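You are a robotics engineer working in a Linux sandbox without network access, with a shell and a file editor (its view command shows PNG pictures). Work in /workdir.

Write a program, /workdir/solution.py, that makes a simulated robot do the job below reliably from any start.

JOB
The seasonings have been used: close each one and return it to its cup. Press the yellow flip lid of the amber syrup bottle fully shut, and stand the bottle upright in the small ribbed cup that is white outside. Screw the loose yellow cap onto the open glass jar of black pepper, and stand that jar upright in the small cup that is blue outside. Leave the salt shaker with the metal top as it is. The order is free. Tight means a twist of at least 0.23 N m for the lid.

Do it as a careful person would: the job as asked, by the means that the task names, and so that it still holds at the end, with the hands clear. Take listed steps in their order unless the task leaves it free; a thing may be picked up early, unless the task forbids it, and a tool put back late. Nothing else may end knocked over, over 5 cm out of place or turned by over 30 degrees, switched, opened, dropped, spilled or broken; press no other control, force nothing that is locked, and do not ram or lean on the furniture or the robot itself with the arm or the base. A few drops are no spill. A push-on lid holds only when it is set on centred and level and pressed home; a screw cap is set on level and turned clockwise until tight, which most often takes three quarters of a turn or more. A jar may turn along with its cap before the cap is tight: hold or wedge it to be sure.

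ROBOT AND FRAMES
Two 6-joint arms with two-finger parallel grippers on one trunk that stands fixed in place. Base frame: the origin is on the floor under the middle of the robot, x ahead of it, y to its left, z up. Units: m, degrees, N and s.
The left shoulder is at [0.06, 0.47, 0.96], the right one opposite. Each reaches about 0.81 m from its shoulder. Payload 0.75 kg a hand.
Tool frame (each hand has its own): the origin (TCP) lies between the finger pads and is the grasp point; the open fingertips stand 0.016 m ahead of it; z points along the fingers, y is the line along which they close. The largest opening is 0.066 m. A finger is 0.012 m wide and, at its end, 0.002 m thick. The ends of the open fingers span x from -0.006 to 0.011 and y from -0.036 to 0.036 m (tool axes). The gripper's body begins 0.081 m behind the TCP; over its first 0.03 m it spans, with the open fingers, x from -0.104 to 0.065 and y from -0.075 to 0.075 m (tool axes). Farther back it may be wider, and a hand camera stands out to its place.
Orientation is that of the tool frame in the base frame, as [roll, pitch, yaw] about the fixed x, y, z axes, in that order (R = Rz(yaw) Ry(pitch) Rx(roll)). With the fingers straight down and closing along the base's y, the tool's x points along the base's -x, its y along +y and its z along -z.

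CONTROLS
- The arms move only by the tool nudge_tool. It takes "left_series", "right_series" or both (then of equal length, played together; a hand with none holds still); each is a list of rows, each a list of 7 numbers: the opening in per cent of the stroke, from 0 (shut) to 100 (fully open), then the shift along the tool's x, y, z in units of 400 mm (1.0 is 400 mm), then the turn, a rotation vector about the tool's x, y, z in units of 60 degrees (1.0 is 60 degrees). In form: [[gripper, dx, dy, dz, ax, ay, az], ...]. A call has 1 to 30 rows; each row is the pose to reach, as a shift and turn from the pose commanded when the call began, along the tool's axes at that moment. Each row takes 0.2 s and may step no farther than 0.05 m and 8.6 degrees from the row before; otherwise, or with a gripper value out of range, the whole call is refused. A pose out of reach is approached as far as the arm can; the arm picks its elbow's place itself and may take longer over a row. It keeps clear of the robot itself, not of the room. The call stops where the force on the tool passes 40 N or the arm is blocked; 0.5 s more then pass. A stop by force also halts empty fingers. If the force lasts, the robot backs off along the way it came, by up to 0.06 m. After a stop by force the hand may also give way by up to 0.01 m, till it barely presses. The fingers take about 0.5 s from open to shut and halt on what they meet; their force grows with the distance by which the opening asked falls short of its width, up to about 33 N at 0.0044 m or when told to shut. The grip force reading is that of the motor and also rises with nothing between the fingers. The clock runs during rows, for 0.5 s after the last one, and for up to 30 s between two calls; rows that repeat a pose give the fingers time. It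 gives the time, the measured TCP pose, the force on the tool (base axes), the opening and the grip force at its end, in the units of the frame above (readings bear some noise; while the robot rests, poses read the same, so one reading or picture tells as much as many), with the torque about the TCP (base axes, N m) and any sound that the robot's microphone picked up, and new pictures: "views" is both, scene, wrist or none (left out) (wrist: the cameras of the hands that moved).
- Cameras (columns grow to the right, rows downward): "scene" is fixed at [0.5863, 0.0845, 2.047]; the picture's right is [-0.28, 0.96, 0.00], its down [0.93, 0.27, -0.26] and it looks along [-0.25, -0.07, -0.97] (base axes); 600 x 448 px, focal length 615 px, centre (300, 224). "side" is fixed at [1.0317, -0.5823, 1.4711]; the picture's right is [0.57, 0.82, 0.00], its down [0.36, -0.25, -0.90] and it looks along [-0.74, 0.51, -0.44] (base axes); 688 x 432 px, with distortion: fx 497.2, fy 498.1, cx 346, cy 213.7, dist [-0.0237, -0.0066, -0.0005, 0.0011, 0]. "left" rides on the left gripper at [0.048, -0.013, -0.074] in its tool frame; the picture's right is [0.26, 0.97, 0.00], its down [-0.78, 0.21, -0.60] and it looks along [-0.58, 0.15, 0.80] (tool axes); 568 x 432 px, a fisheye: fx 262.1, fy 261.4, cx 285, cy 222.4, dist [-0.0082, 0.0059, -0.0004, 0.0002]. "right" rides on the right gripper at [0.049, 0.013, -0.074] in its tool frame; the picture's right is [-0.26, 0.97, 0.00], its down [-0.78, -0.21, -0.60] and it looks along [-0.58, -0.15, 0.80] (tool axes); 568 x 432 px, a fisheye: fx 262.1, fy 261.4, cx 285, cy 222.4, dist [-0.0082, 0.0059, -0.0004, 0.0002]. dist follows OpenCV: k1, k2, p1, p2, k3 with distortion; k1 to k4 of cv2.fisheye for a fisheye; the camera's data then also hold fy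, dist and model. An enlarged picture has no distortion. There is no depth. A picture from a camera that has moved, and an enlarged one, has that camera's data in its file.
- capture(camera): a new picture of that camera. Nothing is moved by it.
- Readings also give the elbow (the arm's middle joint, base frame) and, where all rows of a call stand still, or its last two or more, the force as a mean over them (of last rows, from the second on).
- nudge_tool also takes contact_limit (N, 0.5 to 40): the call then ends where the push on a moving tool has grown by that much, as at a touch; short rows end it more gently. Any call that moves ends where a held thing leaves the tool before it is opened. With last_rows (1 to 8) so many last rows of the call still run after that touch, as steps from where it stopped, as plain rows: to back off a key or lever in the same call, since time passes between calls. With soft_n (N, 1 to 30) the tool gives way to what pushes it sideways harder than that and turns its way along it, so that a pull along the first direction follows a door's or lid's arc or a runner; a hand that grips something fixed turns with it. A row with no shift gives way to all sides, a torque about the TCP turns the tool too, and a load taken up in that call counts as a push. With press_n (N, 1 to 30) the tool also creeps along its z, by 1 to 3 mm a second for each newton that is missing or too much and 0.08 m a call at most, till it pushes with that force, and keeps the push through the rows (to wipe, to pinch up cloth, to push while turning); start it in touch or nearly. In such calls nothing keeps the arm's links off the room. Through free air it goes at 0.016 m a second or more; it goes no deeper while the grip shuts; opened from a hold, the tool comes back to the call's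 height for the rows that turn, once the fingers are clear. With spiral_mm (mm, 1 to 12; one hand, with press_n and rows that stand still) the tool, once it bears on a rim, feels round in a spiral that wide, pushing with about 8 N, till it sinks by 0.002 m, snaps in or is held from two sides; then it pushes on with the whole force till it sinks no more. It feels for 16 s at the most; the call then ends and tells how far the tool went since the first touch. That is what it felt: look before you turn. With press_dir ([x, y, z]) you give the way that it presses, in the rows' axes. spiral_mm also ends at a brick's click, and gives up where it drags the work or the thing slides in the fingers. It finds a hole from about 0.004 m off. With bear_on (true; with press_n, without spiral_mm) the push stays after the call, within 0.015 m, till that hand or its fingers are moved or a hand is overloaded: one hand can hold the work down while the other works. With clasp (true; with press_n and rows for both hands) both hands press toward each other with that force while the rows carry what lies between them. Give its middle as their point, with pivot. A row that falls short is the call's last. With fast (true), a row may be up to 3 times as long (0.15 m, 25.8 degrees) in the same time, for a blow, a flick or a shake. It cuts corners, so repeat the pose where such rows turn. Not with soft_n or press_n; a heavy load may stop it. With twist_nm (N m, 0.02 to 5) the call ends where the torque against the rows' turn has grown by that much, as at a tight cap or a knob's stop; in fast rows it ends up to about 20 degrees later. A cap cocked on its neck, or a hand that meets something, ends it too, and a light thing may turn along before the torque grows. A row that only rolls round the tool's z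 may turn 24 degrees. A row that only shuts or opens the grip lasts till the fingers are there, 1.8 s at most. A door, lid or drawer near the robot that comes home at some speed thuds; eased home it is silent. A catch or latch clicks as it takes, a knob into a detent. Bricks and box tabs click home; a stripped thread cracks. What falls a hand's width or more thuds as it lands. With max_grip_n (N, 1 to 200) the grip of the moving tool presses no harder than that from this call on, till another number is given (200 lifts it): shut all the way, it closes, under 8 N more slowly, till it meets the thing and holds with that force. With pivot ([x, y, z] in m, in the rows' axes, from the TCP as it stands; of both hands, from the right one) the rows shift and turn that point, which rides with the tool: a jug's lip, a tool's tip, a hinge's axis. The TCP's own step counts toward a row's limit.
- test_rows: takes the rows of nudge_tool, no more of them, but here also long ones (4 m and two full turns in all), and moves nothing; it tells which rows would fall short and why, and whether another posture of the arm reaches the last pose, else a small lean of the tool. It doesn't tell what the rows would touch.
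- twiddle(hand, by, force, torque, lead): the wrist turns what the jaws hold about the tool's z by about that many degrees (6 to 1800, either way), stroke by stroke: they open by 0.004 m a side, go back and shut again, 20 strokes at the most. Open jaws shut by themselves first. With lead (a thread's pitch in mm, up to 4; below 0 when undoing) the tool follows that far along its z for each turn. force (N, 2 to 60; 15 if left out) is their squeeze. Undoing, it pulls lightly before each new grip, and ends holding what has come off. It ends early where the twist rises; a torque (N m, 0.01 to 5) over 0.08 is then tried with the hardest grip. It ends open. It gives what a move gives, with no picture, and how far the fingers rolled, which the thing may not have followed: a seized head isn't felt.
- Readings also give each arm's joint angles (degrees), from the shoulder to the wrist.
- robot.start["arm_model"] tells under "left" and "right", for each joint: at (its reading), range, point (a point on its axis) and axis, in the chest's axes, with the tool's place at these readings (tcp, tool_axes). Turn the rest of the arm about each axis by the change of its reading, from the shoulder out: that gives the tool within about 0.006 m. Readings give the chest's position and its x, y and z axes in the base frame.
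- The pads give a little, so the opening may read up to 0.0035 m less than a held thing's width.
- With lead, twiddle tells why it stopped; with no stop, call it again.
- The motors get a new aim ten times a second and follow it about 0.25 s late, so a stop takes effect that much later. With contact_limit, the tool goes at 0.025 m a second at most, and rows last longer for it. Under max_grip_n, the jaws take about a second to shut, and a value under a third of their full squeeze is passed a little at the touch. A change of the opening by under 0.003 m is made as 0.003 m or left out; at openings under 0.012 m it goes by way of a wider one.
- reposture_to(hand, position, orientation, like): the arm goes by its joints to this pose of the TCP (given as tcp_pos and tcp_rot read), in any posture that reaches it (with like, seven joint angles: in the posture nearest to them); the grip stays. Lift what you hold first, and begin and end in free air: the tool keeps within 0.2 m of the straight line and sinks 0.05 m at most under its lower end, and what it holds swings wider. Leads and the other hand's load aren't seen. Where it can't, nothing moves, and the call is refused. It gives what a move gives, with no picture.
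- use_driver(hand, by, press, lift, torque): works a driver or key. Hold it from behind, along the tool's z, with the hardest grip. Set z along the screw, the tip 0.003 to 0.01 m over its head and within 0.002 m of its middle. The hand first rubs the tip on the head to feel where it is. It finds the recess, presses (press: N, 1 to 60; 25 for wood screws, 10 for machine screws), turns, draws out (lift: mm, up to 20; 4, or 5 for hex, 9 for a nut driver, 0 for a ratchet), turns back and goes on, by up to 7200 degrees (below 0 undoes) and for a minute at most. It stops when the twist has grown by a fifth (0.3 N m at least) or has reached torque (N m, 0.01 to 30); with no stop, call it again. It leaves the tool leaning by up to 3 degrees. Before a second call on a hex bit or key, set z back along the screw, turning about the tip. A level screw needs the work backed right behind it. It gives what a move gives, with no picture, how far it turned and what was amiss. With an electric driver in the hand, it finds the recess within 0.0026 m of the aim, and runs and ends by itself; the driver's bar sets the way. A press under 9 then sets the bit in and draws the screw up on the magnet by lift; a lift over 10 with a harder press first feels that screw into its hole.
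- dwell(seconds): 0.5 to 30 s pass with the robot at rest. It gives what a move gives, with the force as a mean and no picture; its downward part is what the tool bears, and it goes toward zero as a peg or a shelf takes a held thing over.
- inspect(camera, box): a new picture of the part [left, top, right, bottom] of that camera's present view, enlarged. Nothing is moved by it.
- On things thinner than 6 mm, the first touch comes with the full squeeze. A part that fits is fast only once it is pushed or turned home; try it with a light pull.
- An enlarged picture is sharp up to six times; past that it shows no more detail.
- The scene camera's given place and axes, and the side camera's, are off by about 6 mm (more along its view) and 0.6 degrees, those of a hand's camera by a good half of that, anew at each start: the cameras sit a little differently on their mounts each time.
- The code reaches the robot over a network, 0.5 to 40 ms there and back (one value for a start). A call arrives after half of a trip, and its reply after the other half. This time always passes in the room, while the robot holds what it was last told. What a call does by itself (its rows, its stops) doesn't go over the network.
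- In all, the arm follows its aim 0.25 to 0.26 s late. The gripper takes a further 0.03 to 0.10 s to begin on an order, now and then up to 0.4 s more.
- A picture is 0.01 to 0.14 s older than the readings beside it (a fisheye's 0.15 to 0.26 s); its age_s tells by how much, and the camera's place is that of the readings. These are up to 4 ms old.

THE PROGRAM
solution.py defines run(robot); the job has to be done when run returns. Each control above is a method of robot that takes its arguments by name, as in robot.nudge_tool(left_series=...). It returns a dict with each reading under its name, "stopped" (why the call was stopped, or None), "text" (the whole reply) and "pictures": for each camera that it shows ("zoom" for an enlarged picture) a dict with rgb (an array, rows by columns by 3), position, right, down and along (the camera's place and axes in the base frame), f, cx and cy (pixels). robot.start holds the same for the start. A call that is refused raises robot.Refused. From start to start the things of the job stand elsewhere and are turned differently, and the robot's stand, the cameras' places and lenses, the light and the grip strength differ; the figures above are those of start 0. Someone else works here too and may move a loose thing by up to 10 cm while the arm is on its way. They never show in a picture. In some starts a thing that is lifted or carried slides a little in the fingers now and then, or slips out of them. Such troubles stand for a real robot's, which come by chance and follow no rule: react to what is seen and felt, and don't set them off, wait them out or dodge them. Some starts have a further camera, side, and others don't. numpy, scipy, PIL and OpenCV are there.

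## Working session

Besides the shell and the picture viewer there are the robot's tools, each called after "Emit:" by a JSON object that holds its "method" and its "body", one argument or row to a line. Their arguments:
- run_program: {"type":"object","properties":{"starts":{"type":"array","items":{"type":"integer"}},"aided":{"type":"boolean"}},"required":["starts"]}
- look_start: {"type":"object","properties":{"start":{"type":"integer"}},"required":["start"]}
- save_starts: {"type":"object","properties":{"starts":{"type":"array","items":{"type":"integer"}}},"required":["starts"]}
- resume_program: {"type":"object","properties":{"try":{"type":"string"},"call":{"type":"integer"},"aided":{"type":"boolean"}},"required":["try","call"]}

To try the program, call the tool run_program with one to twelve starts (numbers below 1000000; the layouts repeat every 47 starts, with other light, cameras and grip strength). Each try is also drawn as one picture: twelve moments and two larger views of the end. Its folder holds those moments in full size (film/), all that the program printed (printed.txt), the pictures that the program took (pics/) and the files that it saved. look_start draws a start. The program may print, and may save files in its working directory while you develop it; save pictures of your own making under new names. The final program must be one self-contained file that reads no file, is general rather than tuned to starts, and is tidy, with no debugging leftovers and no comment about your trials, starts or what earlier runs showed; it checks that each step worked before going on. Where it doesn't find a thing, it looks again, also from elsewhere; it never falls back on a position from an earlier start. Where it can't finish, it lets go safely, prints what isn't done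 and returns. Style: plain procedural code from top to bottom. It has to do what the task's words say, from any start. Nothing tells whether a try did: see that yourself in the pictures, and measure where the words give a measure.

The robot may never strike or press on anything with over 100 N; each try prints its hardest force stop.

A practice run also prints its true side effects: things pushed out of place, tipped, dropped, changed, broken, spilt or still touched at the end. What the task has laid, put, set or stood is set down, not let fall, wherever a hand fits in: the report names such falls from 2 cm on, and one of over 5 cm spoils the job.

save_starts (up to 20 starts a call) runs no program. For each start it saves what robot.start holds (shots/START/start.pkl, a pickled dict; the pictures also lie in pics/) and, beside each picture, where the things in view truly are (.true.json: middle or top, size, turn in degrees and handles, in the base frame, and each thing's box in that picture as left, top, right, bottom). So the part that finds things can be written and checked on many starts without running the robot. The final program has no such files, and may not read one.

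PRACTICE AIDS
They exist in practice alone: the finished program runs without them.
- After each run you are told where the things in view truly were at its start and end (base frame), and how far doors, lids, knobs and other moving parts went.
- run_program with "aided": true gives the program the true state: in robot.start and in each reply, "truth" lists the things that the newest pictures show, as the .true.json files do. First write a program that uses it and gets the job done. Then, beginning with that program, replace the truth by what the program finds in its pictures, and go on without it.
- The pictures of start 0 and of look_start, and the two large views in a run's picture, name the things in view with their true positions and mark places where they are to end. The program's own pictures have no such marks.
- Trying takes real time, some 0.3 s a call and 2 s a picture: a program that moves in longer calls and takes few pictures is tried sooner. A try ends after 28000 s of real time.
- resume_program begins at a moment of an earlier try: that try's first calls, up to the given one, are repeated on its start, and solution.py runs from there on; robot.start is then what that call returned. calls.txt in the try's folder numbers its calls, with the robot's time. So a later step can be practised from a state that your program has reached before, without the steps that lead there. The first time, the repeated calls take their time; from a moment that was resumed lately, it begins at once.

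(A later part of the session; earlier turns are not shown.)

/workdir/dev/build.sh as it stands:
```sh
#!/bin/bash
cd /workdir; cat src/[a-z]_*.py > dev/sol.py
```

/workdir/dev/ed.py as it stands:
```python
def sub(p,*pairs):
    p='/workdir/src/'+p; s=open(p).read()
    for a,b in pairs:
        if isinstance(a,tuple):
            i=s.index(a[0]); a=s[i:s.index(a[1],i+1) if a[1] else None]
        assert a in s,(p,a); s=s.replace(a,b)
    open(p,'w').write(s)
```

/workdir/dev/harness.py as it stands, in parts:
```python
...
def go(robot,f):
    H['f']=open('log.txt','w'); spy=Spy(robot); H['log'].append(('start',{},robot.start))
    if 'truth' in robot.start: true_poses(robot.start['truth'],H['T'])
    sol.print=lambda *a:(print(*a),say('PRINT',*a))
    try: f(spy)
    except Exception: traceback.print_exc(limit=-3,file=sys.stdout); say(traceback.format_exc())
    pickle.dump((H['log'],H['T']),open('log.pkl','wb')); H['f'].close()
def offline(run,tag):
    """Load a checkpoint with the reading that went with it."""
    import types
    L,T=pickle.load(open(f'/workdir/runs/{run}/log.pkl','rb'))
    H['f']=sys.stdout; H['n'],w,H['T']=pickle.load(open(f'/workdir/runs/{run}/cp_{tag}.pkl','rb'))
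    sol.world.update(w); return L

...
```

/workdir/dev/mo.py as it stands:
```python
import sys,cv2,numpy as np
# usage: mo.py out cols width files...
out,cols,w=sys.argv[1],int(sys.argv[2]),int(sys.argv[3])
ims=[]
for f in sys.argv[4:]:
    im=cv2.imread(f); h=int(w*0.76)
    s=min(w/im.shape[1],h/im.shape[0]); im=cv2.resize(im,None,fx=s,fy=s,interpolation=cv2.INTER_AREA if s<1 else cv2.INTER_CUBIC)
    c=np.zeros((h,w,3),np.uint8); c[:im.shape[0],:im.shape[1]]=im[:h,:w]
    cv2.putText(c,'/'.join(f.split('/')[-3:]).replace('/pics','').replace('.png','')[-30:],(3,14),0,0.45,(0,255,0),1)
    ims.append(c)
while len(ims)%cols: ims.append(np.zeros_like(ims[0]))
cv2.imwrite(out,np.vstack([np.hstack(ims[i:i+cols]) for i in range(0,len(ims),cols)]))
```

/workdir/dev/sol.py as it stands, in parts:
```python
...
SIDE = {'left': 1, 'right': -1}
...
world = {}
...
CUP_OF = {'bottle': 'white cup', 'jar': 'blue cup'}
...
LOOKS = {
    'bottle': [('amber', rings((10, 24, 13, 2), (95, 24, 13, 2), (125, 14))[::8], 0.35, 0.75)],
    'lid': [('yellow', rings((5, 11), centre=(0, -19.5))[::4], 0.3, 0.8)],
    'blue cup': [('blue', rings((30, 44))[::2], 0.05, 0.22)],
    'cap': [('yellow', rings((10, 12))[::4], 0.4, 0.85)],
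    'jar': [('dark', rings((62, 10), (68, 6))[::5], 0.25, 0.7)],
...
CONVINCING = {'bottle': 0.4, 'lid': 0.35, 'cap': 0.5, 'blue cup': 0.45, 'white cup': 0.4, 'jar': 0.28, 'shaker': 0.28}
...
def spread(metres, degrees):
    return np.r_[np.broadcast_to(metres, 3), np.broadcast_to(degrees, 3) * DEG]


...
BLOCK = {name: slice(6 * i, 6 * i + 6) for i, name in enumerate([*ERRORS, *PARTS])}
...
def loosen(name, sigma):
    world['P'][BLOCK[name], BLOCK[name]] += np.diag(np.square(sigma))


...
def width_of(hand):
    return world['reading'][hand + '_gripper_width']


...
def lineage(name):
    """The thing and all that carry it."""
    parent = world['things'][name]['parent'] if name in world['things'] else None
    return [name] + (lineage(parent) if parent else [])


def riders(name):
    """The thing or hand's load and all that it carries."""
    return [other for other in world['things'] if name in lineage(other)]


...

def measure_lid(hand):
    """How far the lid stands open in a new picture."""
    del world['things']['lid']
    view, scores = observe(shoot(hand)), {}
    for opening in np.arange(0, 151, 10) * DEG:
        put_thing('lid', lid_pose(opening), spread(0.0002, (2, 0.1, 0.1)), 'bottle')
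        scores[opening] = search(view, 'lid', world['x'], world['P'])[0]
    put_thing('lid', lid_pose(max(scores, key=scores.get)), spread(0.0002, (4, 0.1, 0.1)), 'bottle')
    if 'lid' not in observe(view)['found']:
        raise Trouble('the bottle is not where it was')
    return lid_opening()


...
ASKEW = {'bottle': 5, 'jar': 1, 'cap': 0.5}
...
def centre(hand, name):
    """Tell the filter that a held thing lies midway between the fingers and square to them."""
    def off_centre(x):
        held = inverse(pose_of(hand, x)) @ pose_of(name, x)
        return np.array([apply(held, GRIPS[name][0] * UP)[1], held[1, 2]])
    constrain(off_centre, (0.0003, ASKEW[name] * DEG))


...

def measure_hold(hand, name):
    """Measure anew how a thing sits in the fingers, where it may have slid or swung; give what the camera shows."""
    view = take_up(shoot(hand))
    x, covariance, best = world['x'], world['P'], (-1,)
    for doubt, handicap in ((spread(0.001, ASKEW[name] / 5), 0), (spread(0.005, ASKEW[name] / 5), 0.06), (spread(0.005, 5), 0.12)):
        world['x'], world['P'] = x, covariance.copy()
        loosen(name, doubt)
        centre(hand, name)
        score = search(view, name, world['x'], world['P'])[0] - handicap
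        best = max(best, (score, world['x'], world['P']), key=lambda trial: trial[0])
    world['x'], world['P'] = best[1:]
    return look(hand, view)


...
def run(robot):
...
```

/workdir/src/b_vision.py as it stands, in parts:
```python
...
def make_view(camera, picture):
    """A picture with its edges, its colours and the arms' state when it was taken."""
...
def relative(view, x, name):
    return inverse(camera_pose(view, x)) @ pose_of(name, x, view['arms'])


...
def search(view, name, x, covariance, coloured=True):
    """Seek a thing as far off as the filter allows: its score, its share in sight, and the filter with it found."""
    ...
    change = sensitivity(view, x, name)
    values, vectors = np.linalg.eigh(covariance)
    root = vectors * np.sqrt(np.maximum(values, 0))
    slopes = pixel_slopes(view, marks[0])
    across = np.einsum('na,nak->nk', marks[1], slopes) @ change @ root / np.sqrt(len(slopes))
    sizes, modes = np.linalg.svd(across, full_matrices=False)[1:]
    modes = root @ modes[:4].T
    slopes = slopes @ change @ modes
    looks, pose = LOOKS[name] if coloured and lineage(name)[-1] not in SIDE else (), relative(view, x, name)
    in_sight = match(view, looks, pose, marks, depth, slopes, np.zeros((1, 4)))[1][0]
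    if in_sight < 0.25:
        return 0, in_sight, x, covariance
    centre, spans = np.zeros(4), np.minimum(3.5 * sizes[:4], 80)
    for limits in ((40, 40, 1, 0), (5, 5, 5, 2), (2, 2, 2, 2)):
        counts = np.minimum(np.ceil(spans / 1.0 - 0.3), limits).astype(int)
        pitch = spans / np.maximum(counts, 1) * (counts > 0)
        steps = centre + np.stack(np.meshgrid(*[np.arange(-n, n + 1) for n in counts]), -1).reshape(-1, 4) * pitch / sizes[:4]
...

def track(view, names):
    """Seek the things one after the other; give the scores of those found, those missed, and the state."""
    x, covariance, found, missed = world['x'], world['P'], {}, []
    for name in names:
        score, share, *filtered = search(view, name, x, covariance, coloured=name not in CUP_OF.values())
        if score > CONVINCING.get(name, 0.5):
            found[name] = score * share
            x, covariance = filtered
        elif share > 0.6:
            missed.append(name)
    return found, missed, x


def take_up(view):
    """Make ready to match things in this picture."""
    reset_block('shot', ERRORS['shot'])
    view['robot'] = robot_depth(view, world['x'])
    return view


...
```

View /tmp/m.png

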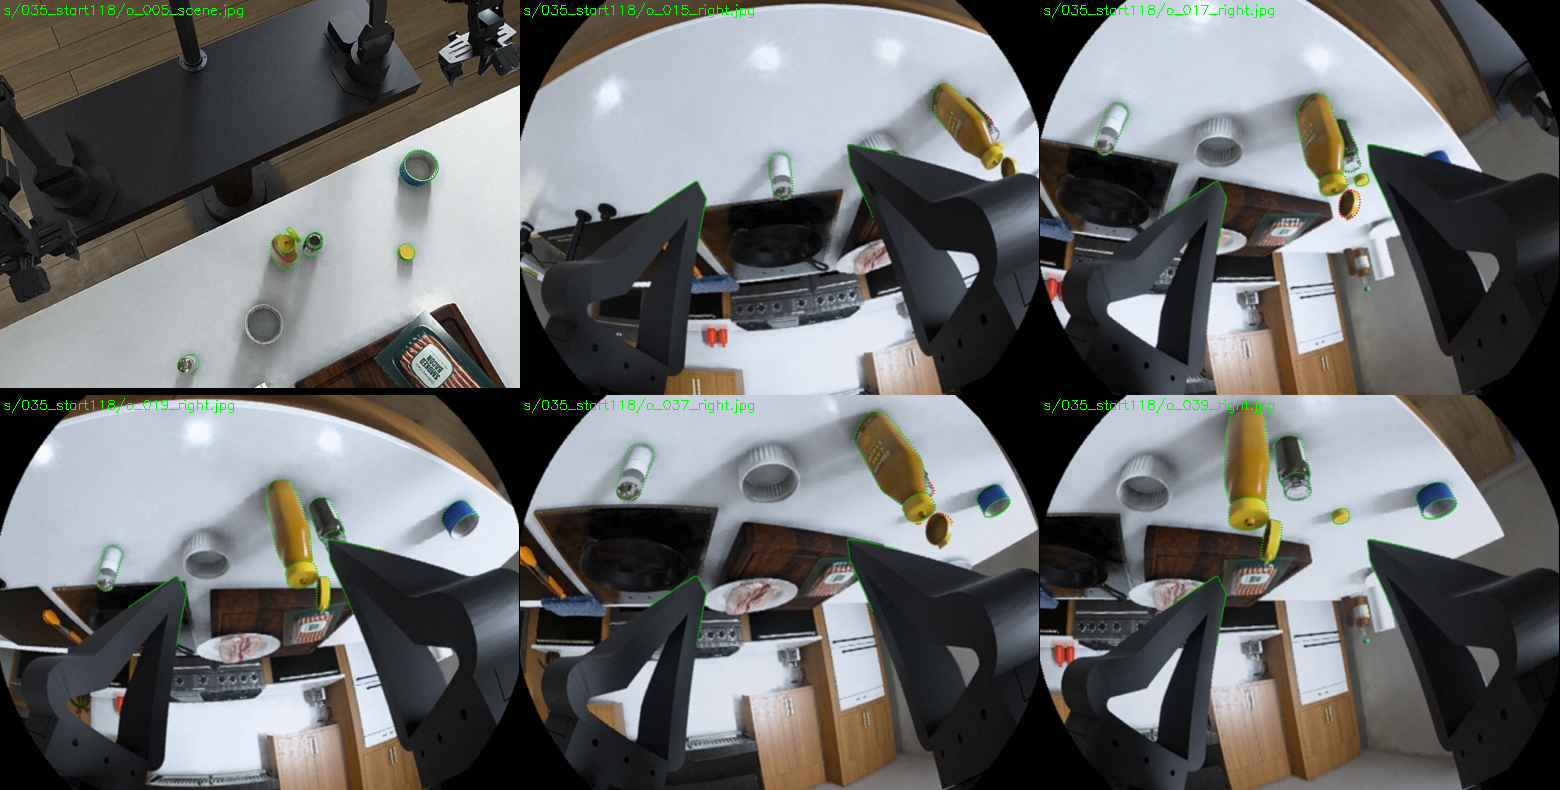

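```bash
cd /workdir; python dev/mo.py /tmp/m.png 3 520 runs/035_start111/o_{182,184,187}_left.jpg; grep -B1 -A1 'LOOK.*left' runs/035_start127/log.txt | tail -22 | cut -c1-130 | sed 's/| err *//'
```

```text
[176] LOOK 176 left left .97/1.0 blue .79/.5 cap .98/1.0 jar .70/.5 
[177] nudge l 5  (350.3 137.5 979.6) F (-7 10 -0) Mz 0.01 j6 0 w65.8 
[178] LOOK 178 left left .98/1.0 blue .69/.3 cap .94/1.0 jar .62/.6 
[179] nudge l 7  (351.0 137.3 979.5) F (-3 3 1) Mz -0.01 j6 0 w42.4 
[180] nudge l 5  (351.6 137.6 996.9) F (-0 1 -5) Mz 0.02 j6 0 w42.4 
[181] LOOK 181 left left .95/.5 blue .81/.4 cap .93/.8 jar .76/.5 
[181] >> hover left jar 1
[182] nudge l 10  (372.8 257.5 1017.5) F (11 -12 1) Mz -0.15 j6 50 w41.6 
[183] LOOK 183 left left .73/.7 cap .91/.8 jar .64/.5 
[184] LOOK 184 scene bottle .77/.4 lid .59/.7 blue .92/.7 white .75/.6 shaker .50/1.0 
--
[186] nudge l 11  (454.9 293.1 1071.1) F (-14 5 -9) Mz 0.04 j6 0 w41.6 
[187] LOOK 187 left left .75/.7 blue .90/.5 cap .95/.8 jar .68/.5 
[188] LOOK 188 scene bottle .72/.4 lid .63/.7 white .74/.6 shaker .52/1.0 
--
[193] nudge l 3  (454.8 294.4 1055.8) F (6 -2 4) Mz -0.03 j6 0 w41.6 
[194] LOOK 194 left left .79/.7 blue .88/.6 cap .94/.8 jar .69/.5 
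[195] LOOK 195 scene bottle .73/.4 lid .59/.8 white .75/.6 shaker .53/1.0 
--
[200] nudge l 9  (427.2 306.8 1048.9) F (1 1 -9) Mz 0.01 j6 0 w65.8 
[201] LOOK 201 left left .88/1.0 blue .90/.8 cap .99/1.0 
[202] nudge l 13  (344.5 477.6 1183.1) F (0 -1 -11) Mz 0.06 j6 -1 w65.8 
```

View /tmp/m.png

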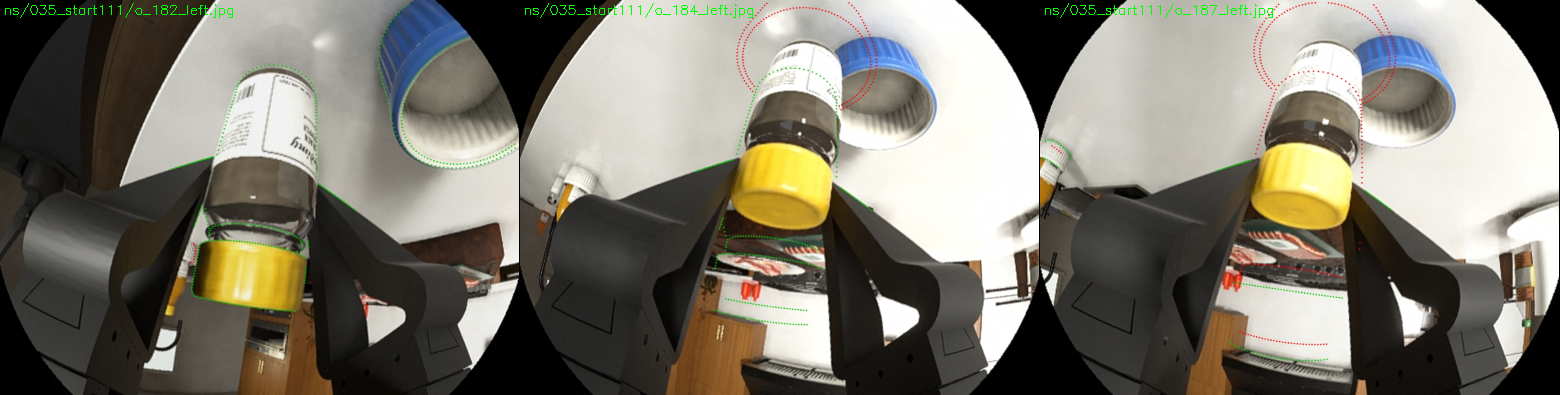

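```bash
cd /workdir; for d in runs/035_*; do cp dev/sol.py $d/sol.py; done; sed -i "s|    H\['f'\]=open('log.txt','w'); spy|    __import__('shutil').copy('/workdir/dev/sol.py','sol.py'); H['f']=open('log.txt','w'); spy|" dev/harness.py; mkdir -p /tmp/holds; cat > dev/replay.py <<'EOF'
"""Replays a logged run with its own code and dumps the state at every hold or lid measurement."""
import sys,pickle,importlib.util,os
def replay(d):
    spec=importlib.util.spec_from_file_location('old',d+'/sol.py'); S=importlib.util.module_from_spec(spec); spec.loader.exec_module(S)
    L,_=pickle.load(open(d+'/log.pkl','rb')); n=[0]
    class R:
        start=L[0][2]; Refused=KeyError
        def __getattr__(s,k):
            def g(**a):
                n[0]+=1; assert L[n[0]][0]==k,(n,k); return L[n[0]][2]
            return g
    def hook(name):
        f=getattr(S,name)
        def g(*a):
            pickle.dump((a,{k:v for k,v in S.world.items() if k!='robot'},L[n[0]+1][2]),open('/tmp/holds/%s_%s_%03d.pkl'%(name,os.path.basename(d),n[0]+1),'wb')); return f(*a)
        setattr(S,name,g)
    hook('measure_hold'); hook('measure_lid'); S.print=lambda *a:None
    try: S.run(R())
    except AssertionError as e: print(d,'diverged',e)
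for d in sys.argv[1:]: replay(d)
EOF
export OMP_NUM_THREADS=1 OPENBLAS_NUM_THREADS=1; time (ls -d runs/035_* | grep -v 118 | timeout 570 xargs -P2 -n1 python dev/replay.py); ls /tmp/holds | wc -l
```

```text
189
real	4m29.880s
user	8m8.641s
sys	0m3.322s
```

```bash
cd /workdir/dev; cat > /tmp/e.py <<'EOF'
from ed import sub
sub('b_vision.py',
("    looks, pose = LOOKS[name] if coloured and lineage(name)[-1] not in SIDE else (), relative(view, x, name)",
 "    looks, pose = LOOKS[name] if coloured else (), relative(view, x, name)"),
("coloured=name not in CUP_OF.values())","coloured=telling(name))"),
("def track(view, names):",'''def telling(name):
    """Whether a known thing's colour shows from wherever it is seen; that of a cup or of a held jar does not."""
    return name in ('bottle', 'lid', 'cap') or name in ('jar', 'shaker') and not world['things'][name]['parent']


def track(view, names):'''))
EOF
PYTHONPATH=. python /tmp/e.py; cd ..; bash dev/build.sh; cat > dev/t18.py <<'EOF'
import sys,glob,pickle; sys.path.insert(0,'/workdir/dev')
import sol
from sol import *
for f in sorted(glob.glob('/tmp/holds/measure_hold*')):
    if not any(k in f for k in sys.argv[1:]): continue
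    (hand,name),w,r=pickle.load(open(f,'rb')); world.update(w)
    view=take_up(make_view(hand,r['pictures'][hand])); x,P=world['x'],world['P']; out=[]
    for slide,doubt in ((0,spread(0.001,ASKEW[name]/5)),(0,spread(0.005,ASKEW[name]/5)),(0,spread(0.005,5)),*[(s,spread(0.003,2)) for s in (0.012,0.024,0.036)]):
        world['x'],world['P']=x.copy(),P.copy(); world['x'][BLOCK[name].start+2]-=slide
        loosen(name,doubt); centre(hand,name); X,C=world['x'],world['P']; o=[]
        for part in riders(name)[::-1]:
            if part=='lid': continue
            s,sh,X2,C2=search(view,part,X,C,telling(part)); o.append('%.2f/%.1f'%(s,sh))
            if s>CONVINCING[part]: X,C=X2,C2
        out.append('+'.join(o)+'@%d'%(1000*(x-X)[BLOCK[name].start+2]))
    print(f[-11:-4],name[:3],'%.0f'%(1000*width_of(hand)),'  '.join(out).replace('0.','.'))
EOF
export OMP_NUM_THREADS=1 OPENBLAS_NUM_THREADS=1; python dev/t18.py start111 start127 start120
```

```text
111_045 bot 39 .86/.5@0  .86/.5@0  .87/.5@2  .84/.4@3  .64/.4@14  .45/.4@29
111_048 bot 37 .72/.5@0  .83/.5@-1  .82/.5@0  .73/.5@4  .53/.4@18  .44/.4@34
111_057 bot 37 .84/.5@0  .85/.5@-1  .85/.5@0  .80/.5@2  .55/.4@19  .37/.4@35
111_081 jar 41 .60/.9@0  .60/.9@0  .61/.9@-1  .53/.9@1  .39/.8@21  .39/.8@21
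111_083 jar 41 .60/.9@0  .60/.9@0  .61/.9@0  .57/.9@1  .40/.8@22  .31/.8@32
111_106 cap 38 .99/.7@0  .99/.7@0  .99/.7@0  .98/.7@0  .48/1.0@23  .16/1.0@35
111_108 cap 37 .99/.7@0  .99/.7@0  .99/.7@0  .97/.7@1  .21/.8@23  .19/1.0@35
111_119 cap 37 .99/.7@0  .99/.7@0  .99/.7@0  .97/.7@1  .32/.9@23  .30/.6@35
111_122 cap 37 .99/.7@0  .99/.7@0  .99/.7@0  .96/.7@1  .33/.5@23  .24/.6@35
111_126 cap 37 .99/.7@0  .99/.7@0  .99/.7@0  .97/.6@1  .24/.5@23  .24/.6@35
111_132 cap 37 .99/.6@0  .99/.6@0  .99/.6@0  .49/.4@11  .27/.4@23  .23/.4@35
111_182 jar 42 .62/.5+.89/.9@-1  .73/.5+.34/.8@-5  .70/.5+.31/.9@-5  .48/.4+.35/1.0@10  .42/.6+.00/.7@22  .35/.6+.00/.7@26
111_184 jar 38 .43/.5+.00/.6@-2  .46/.4+.00/.7@-4  .47/.5+.00/.7@-13  .60/.5+.00/.7@13  .50/.6+.66/.6@30  .64/.4+.48/.7@30
111_187 jar 38 .46/.7+.00/.8@4  .63/.6+.00/.6@-13  .50/.7+.00/1.0@4  .57/.5+.00/.7@16  .49/.5+.59/.6@35  .58/.5+.90/.7@37
111_189 jar 38 .34/.6+.00/.6@0  .45/.6+.00/.3@-10  .48/.5+.00/.7@-7  .54/.4+.00/.8@7  .61/.5+.00/.7@26  .62/.6+.69/.6@45
111_193 jar 37 .44/.7+.00/.5@1  .51/.7+.00/.6@1  .53/.7+.00/.7@1  .63/.5+.00/.6@19  .66/.5+.00/.5@19  .72/.6+.96/.6@40
111_198 jar 38 .39/.5+.00/.7@0  .57/.5+.00/.7@-7  .51/.5+.00/.6@-4  .33/.5+.00/.7@9  .41/.6+.58/.6@23  .54/.6+.54/.6@34
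111_209 jar 38 .39/.5+.00/.7@-4  .51/.5+.00/.7@-3  .49/.5+.00/.7@-3  .42/.6+.42/.6@10  .58/.6+.71/.6@19  .38/.6+.24/.8@31
120_044 bot 34 .70/.4@-1  .72/.4@-4  .72/.4@-5  .67/.5@9  .65/.4@11  .43/.5@22
120_046 bot 34 .75/.4@-1  .76/.4@-3  .74/.4@-2  .66/.5@10  .64/.4@10  .43/.4@19
120_051 bot 34 .69/.4@0  .69/.4@-3  .69/.4@-2  .70/.5@11  .63/.4@12  .44/.5@23
120_056 bot 34 .72/.4@-1  .72/.4@-3  .72/.4@-2  .68/.5@12  .60/.4@11  .40/.5@36
120_081 jar 41 .59/.8@-1  .60/.8@-2  .63/.8@-1  .53/.8@1  .46/.8@24  .44/.9@25
120_083 jar 41 .61/.8@0  .63/.8@-1  .60/.8@-3  .54/.8@2  .44/.8@25  .40/.9@26
120_102 cap 37 .99/.7@-1  .99/.7@-1  .99/.7@-1  .96/.7@0  .47/.8@24  .38/.9@35
120_104 cap 37 .99/.7@0  .99/.7@-1  .99/.7@-1  .96/.7@1  .49/.8@23  .31/.9@35
120_115 cap 37 .98/.7@0  .99/.7@-1  .99/.7@-1  .97/.7@1  .63/.6@6  .32/.5@36
120_118 cap 37 .99/.7@0  .99/.7@0  .99/.7@0  .97/.7@1  .46/.5@24  .29/.5@36
120_121 cap 37 .99/.7@0  .99/.7@0  .99/.7@0  .95/.4@5  .72/.4@8  .32/.4@36
120_125 cap 37 .99/.4@0  .99/.4@0  .99/.4@0  .75/.4@15  .30/.4@24  .27/.3@36
120_225 jar 41 .56/.6+.92/.8@-1  .68/.6+.30/.8@-5  .74/.6+.37/1.0@-3  .42/.3+.33/1.0@7  .47/.5+.00/.5@22  .40/.6+.00/.6@26
120_227 jar 41 .66/.6+.69/.8@-1  .65/.6+.57/.8@-1  .71/.6+.18/.9@-3  .47/.5+.00/.5@21  .51/.6+.00/.7@23  .42/.6+.00/.7@28
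120_231 jar 41 .69/.6+.38/.8@-3  .72/.6+.38/.8@-5  .79/.6+.39/.8@-4  .49/.5+.00/.5@21  .51/.5+.00/.8@21  .45/.4+.00/.8@29
120_235 jar 41 .73/.6+.36/.8@-3  .74/.6+.41/.8@-5  .80/.6+.19/.8@-3  .52/.5+.00/.8@22  .69/.4+.00/.8@24  .47/.4+.00/.6@28
127_046 bot 37 .88/.5@0  .86/.5@0  .85/.5@0  .84/.5@1  .66/.4@3  .31/.5@35
127_048 bot 37 .88/.5@0  .89/.5@0  .87/.5@0  .85/.5@1  .36/.5@23  .27/.5@35
127_052 bot 37 .86/.5@0  .87/.5@0  .86/.5@-1  .84/.5@1  .33/.3@23  .20/.4@35
127_056 bot 37 .86/.5@0  .87/.5@0  .85/.5@-1  .84/.4@2  .32/.4@23  .29/.5@35
127_079 jar 42 .68/.9@0  .66/.9@0  .66/.8@0  .66/.8@0  .43/.9@25  .41/.9@27
127_081 jar 42 .65/.9@0  .66/.9@0  .67/.8@0  .60/.9@1  .47/.9@26  .46/.9@27
127_101 cap 37 .98/.7@0  .98/.6@-1  .98/.6@-1  .97/.7@0  .45/.8@23  .33/1.0@35
127_103 cap 37 .99/.7@0  .99/.7@0  .99/.7@0  .97/.7@1  .73/.7@7  .37/.9@35
127_117 cap 37 .99/.7@0  .99/.7@0  .99/.7@0  .97/.7@1  .74/.7@7  .31/.6@36
127_120 cap 37 .99/.7@0  .99/.7@0  .99/.7@0  .97/.7@1  .65/.4@8  .32/.5@36
127_123 cap 37 .99/.7@0  .99/.7@0  .99/.7@0  .97/.5@2  .71/.4@8  .35/.4@36
127_128 cap 37 .99/.4@0  .99/.4@0  .99/.4@0  .48/.4@12  .33/.4@24  .31/.3@36
127_181 jar 42 .55/.4+.00/.8@-2  .81/.5+.93/.9@14  .80/.5+.96/.9@14  .83/.5+.98/.8@15  .78/.4+.97/.8@18  .65/.4+.32/.8@33
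127_183 jar 42 .85/.5+.87/.9@-1  .84/.5+.91/.9@0  .77/.4+.91/.8@0  .65/.4+.44/.8@13  .55/.4+.28/.8@22  .43/.4+.00/.9@36
127_187 jar 42 .71/.5+.94/.8@0  .71/.4+.90/.9@-1  .67/.4+.88/.8@0  .74/.6+.88/.9@0  .41/.5+.00/.9@28  .00/.2+.07/.9@35
127_194 jar 42 .74/.5+.94/.8@0  .74/.5+.91/.8@0  .67/.5+.90/.8@0  .57/.5+.52/.8@10  .50/.3+.00/.9@29  .00/.2+.08/.9@35
```

```bash
cd /workdir; ls; ls src dev; wc -l src/*; cat dev/build.sh; cat dev/stub.py; cat dev/exp.py
```

```text
dev
pics
runs
shots
solution.py
src
start0
dev:
__pycache__
a.png
b.png
brief.py
build.sh
ed.py
exp.py
exp_full.py
exp_lying.py
expo.py
f_37_left.png
f_37_right.png
f_t0_left.png
f_t0_right.png
f_t5_left.png
f_t5_right.png
fing.py
fit0.py
fv.py
harness.py
hy.py
kin0.py
layouts.pkl
lib0.py
lib1.py
m_scene0.png
m_scene1.png
m_side0.png
m_side1.png
mo.py
mock.py
mont.py
o.txt
off.py
ov.py
poses.pkl
pr.sh
q1.py
q10.py
q2.py
q3.py
q4.py
q5.py
q6.py
q7.py
q8.py
q9.py
rect.py
rep.py
replay.py
rows41.pkl
sol.py
stub.py
summ.py
t1.py
t10.py
t11.py
t12.py
t13.py
t14.py
t15.py
t16.py
t17.py
t18.py
t2.py
t3.py
t4.py
t5.py
t6.py
t7.py
t8.py
t9.py

src:
a_model.py
b_vision.py
c_motion.py
d_task.py
e_lid.py
f_carry.py
g_cap.py
h_run.py
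  295 src/a_model.py
  423 src/b_vision.py
  294 src/c_motion.py
  106 src/d_task.py
   76 src/e_lid.py
  326 src/f_carry.py
  139 src/g_cap.py
   65 src/h_run.py
 1724 total
#!/bin/bash
cd /workdir; cat src/[a-z]_*.py > dev/sol.py
import sys
sys.path.insert(0,'/workdir/dev')
def run(robot):
    import harness, exp
    harness.go(robot,exp.f)
import harness,sol
def f(robot): sol.run(robot)
```

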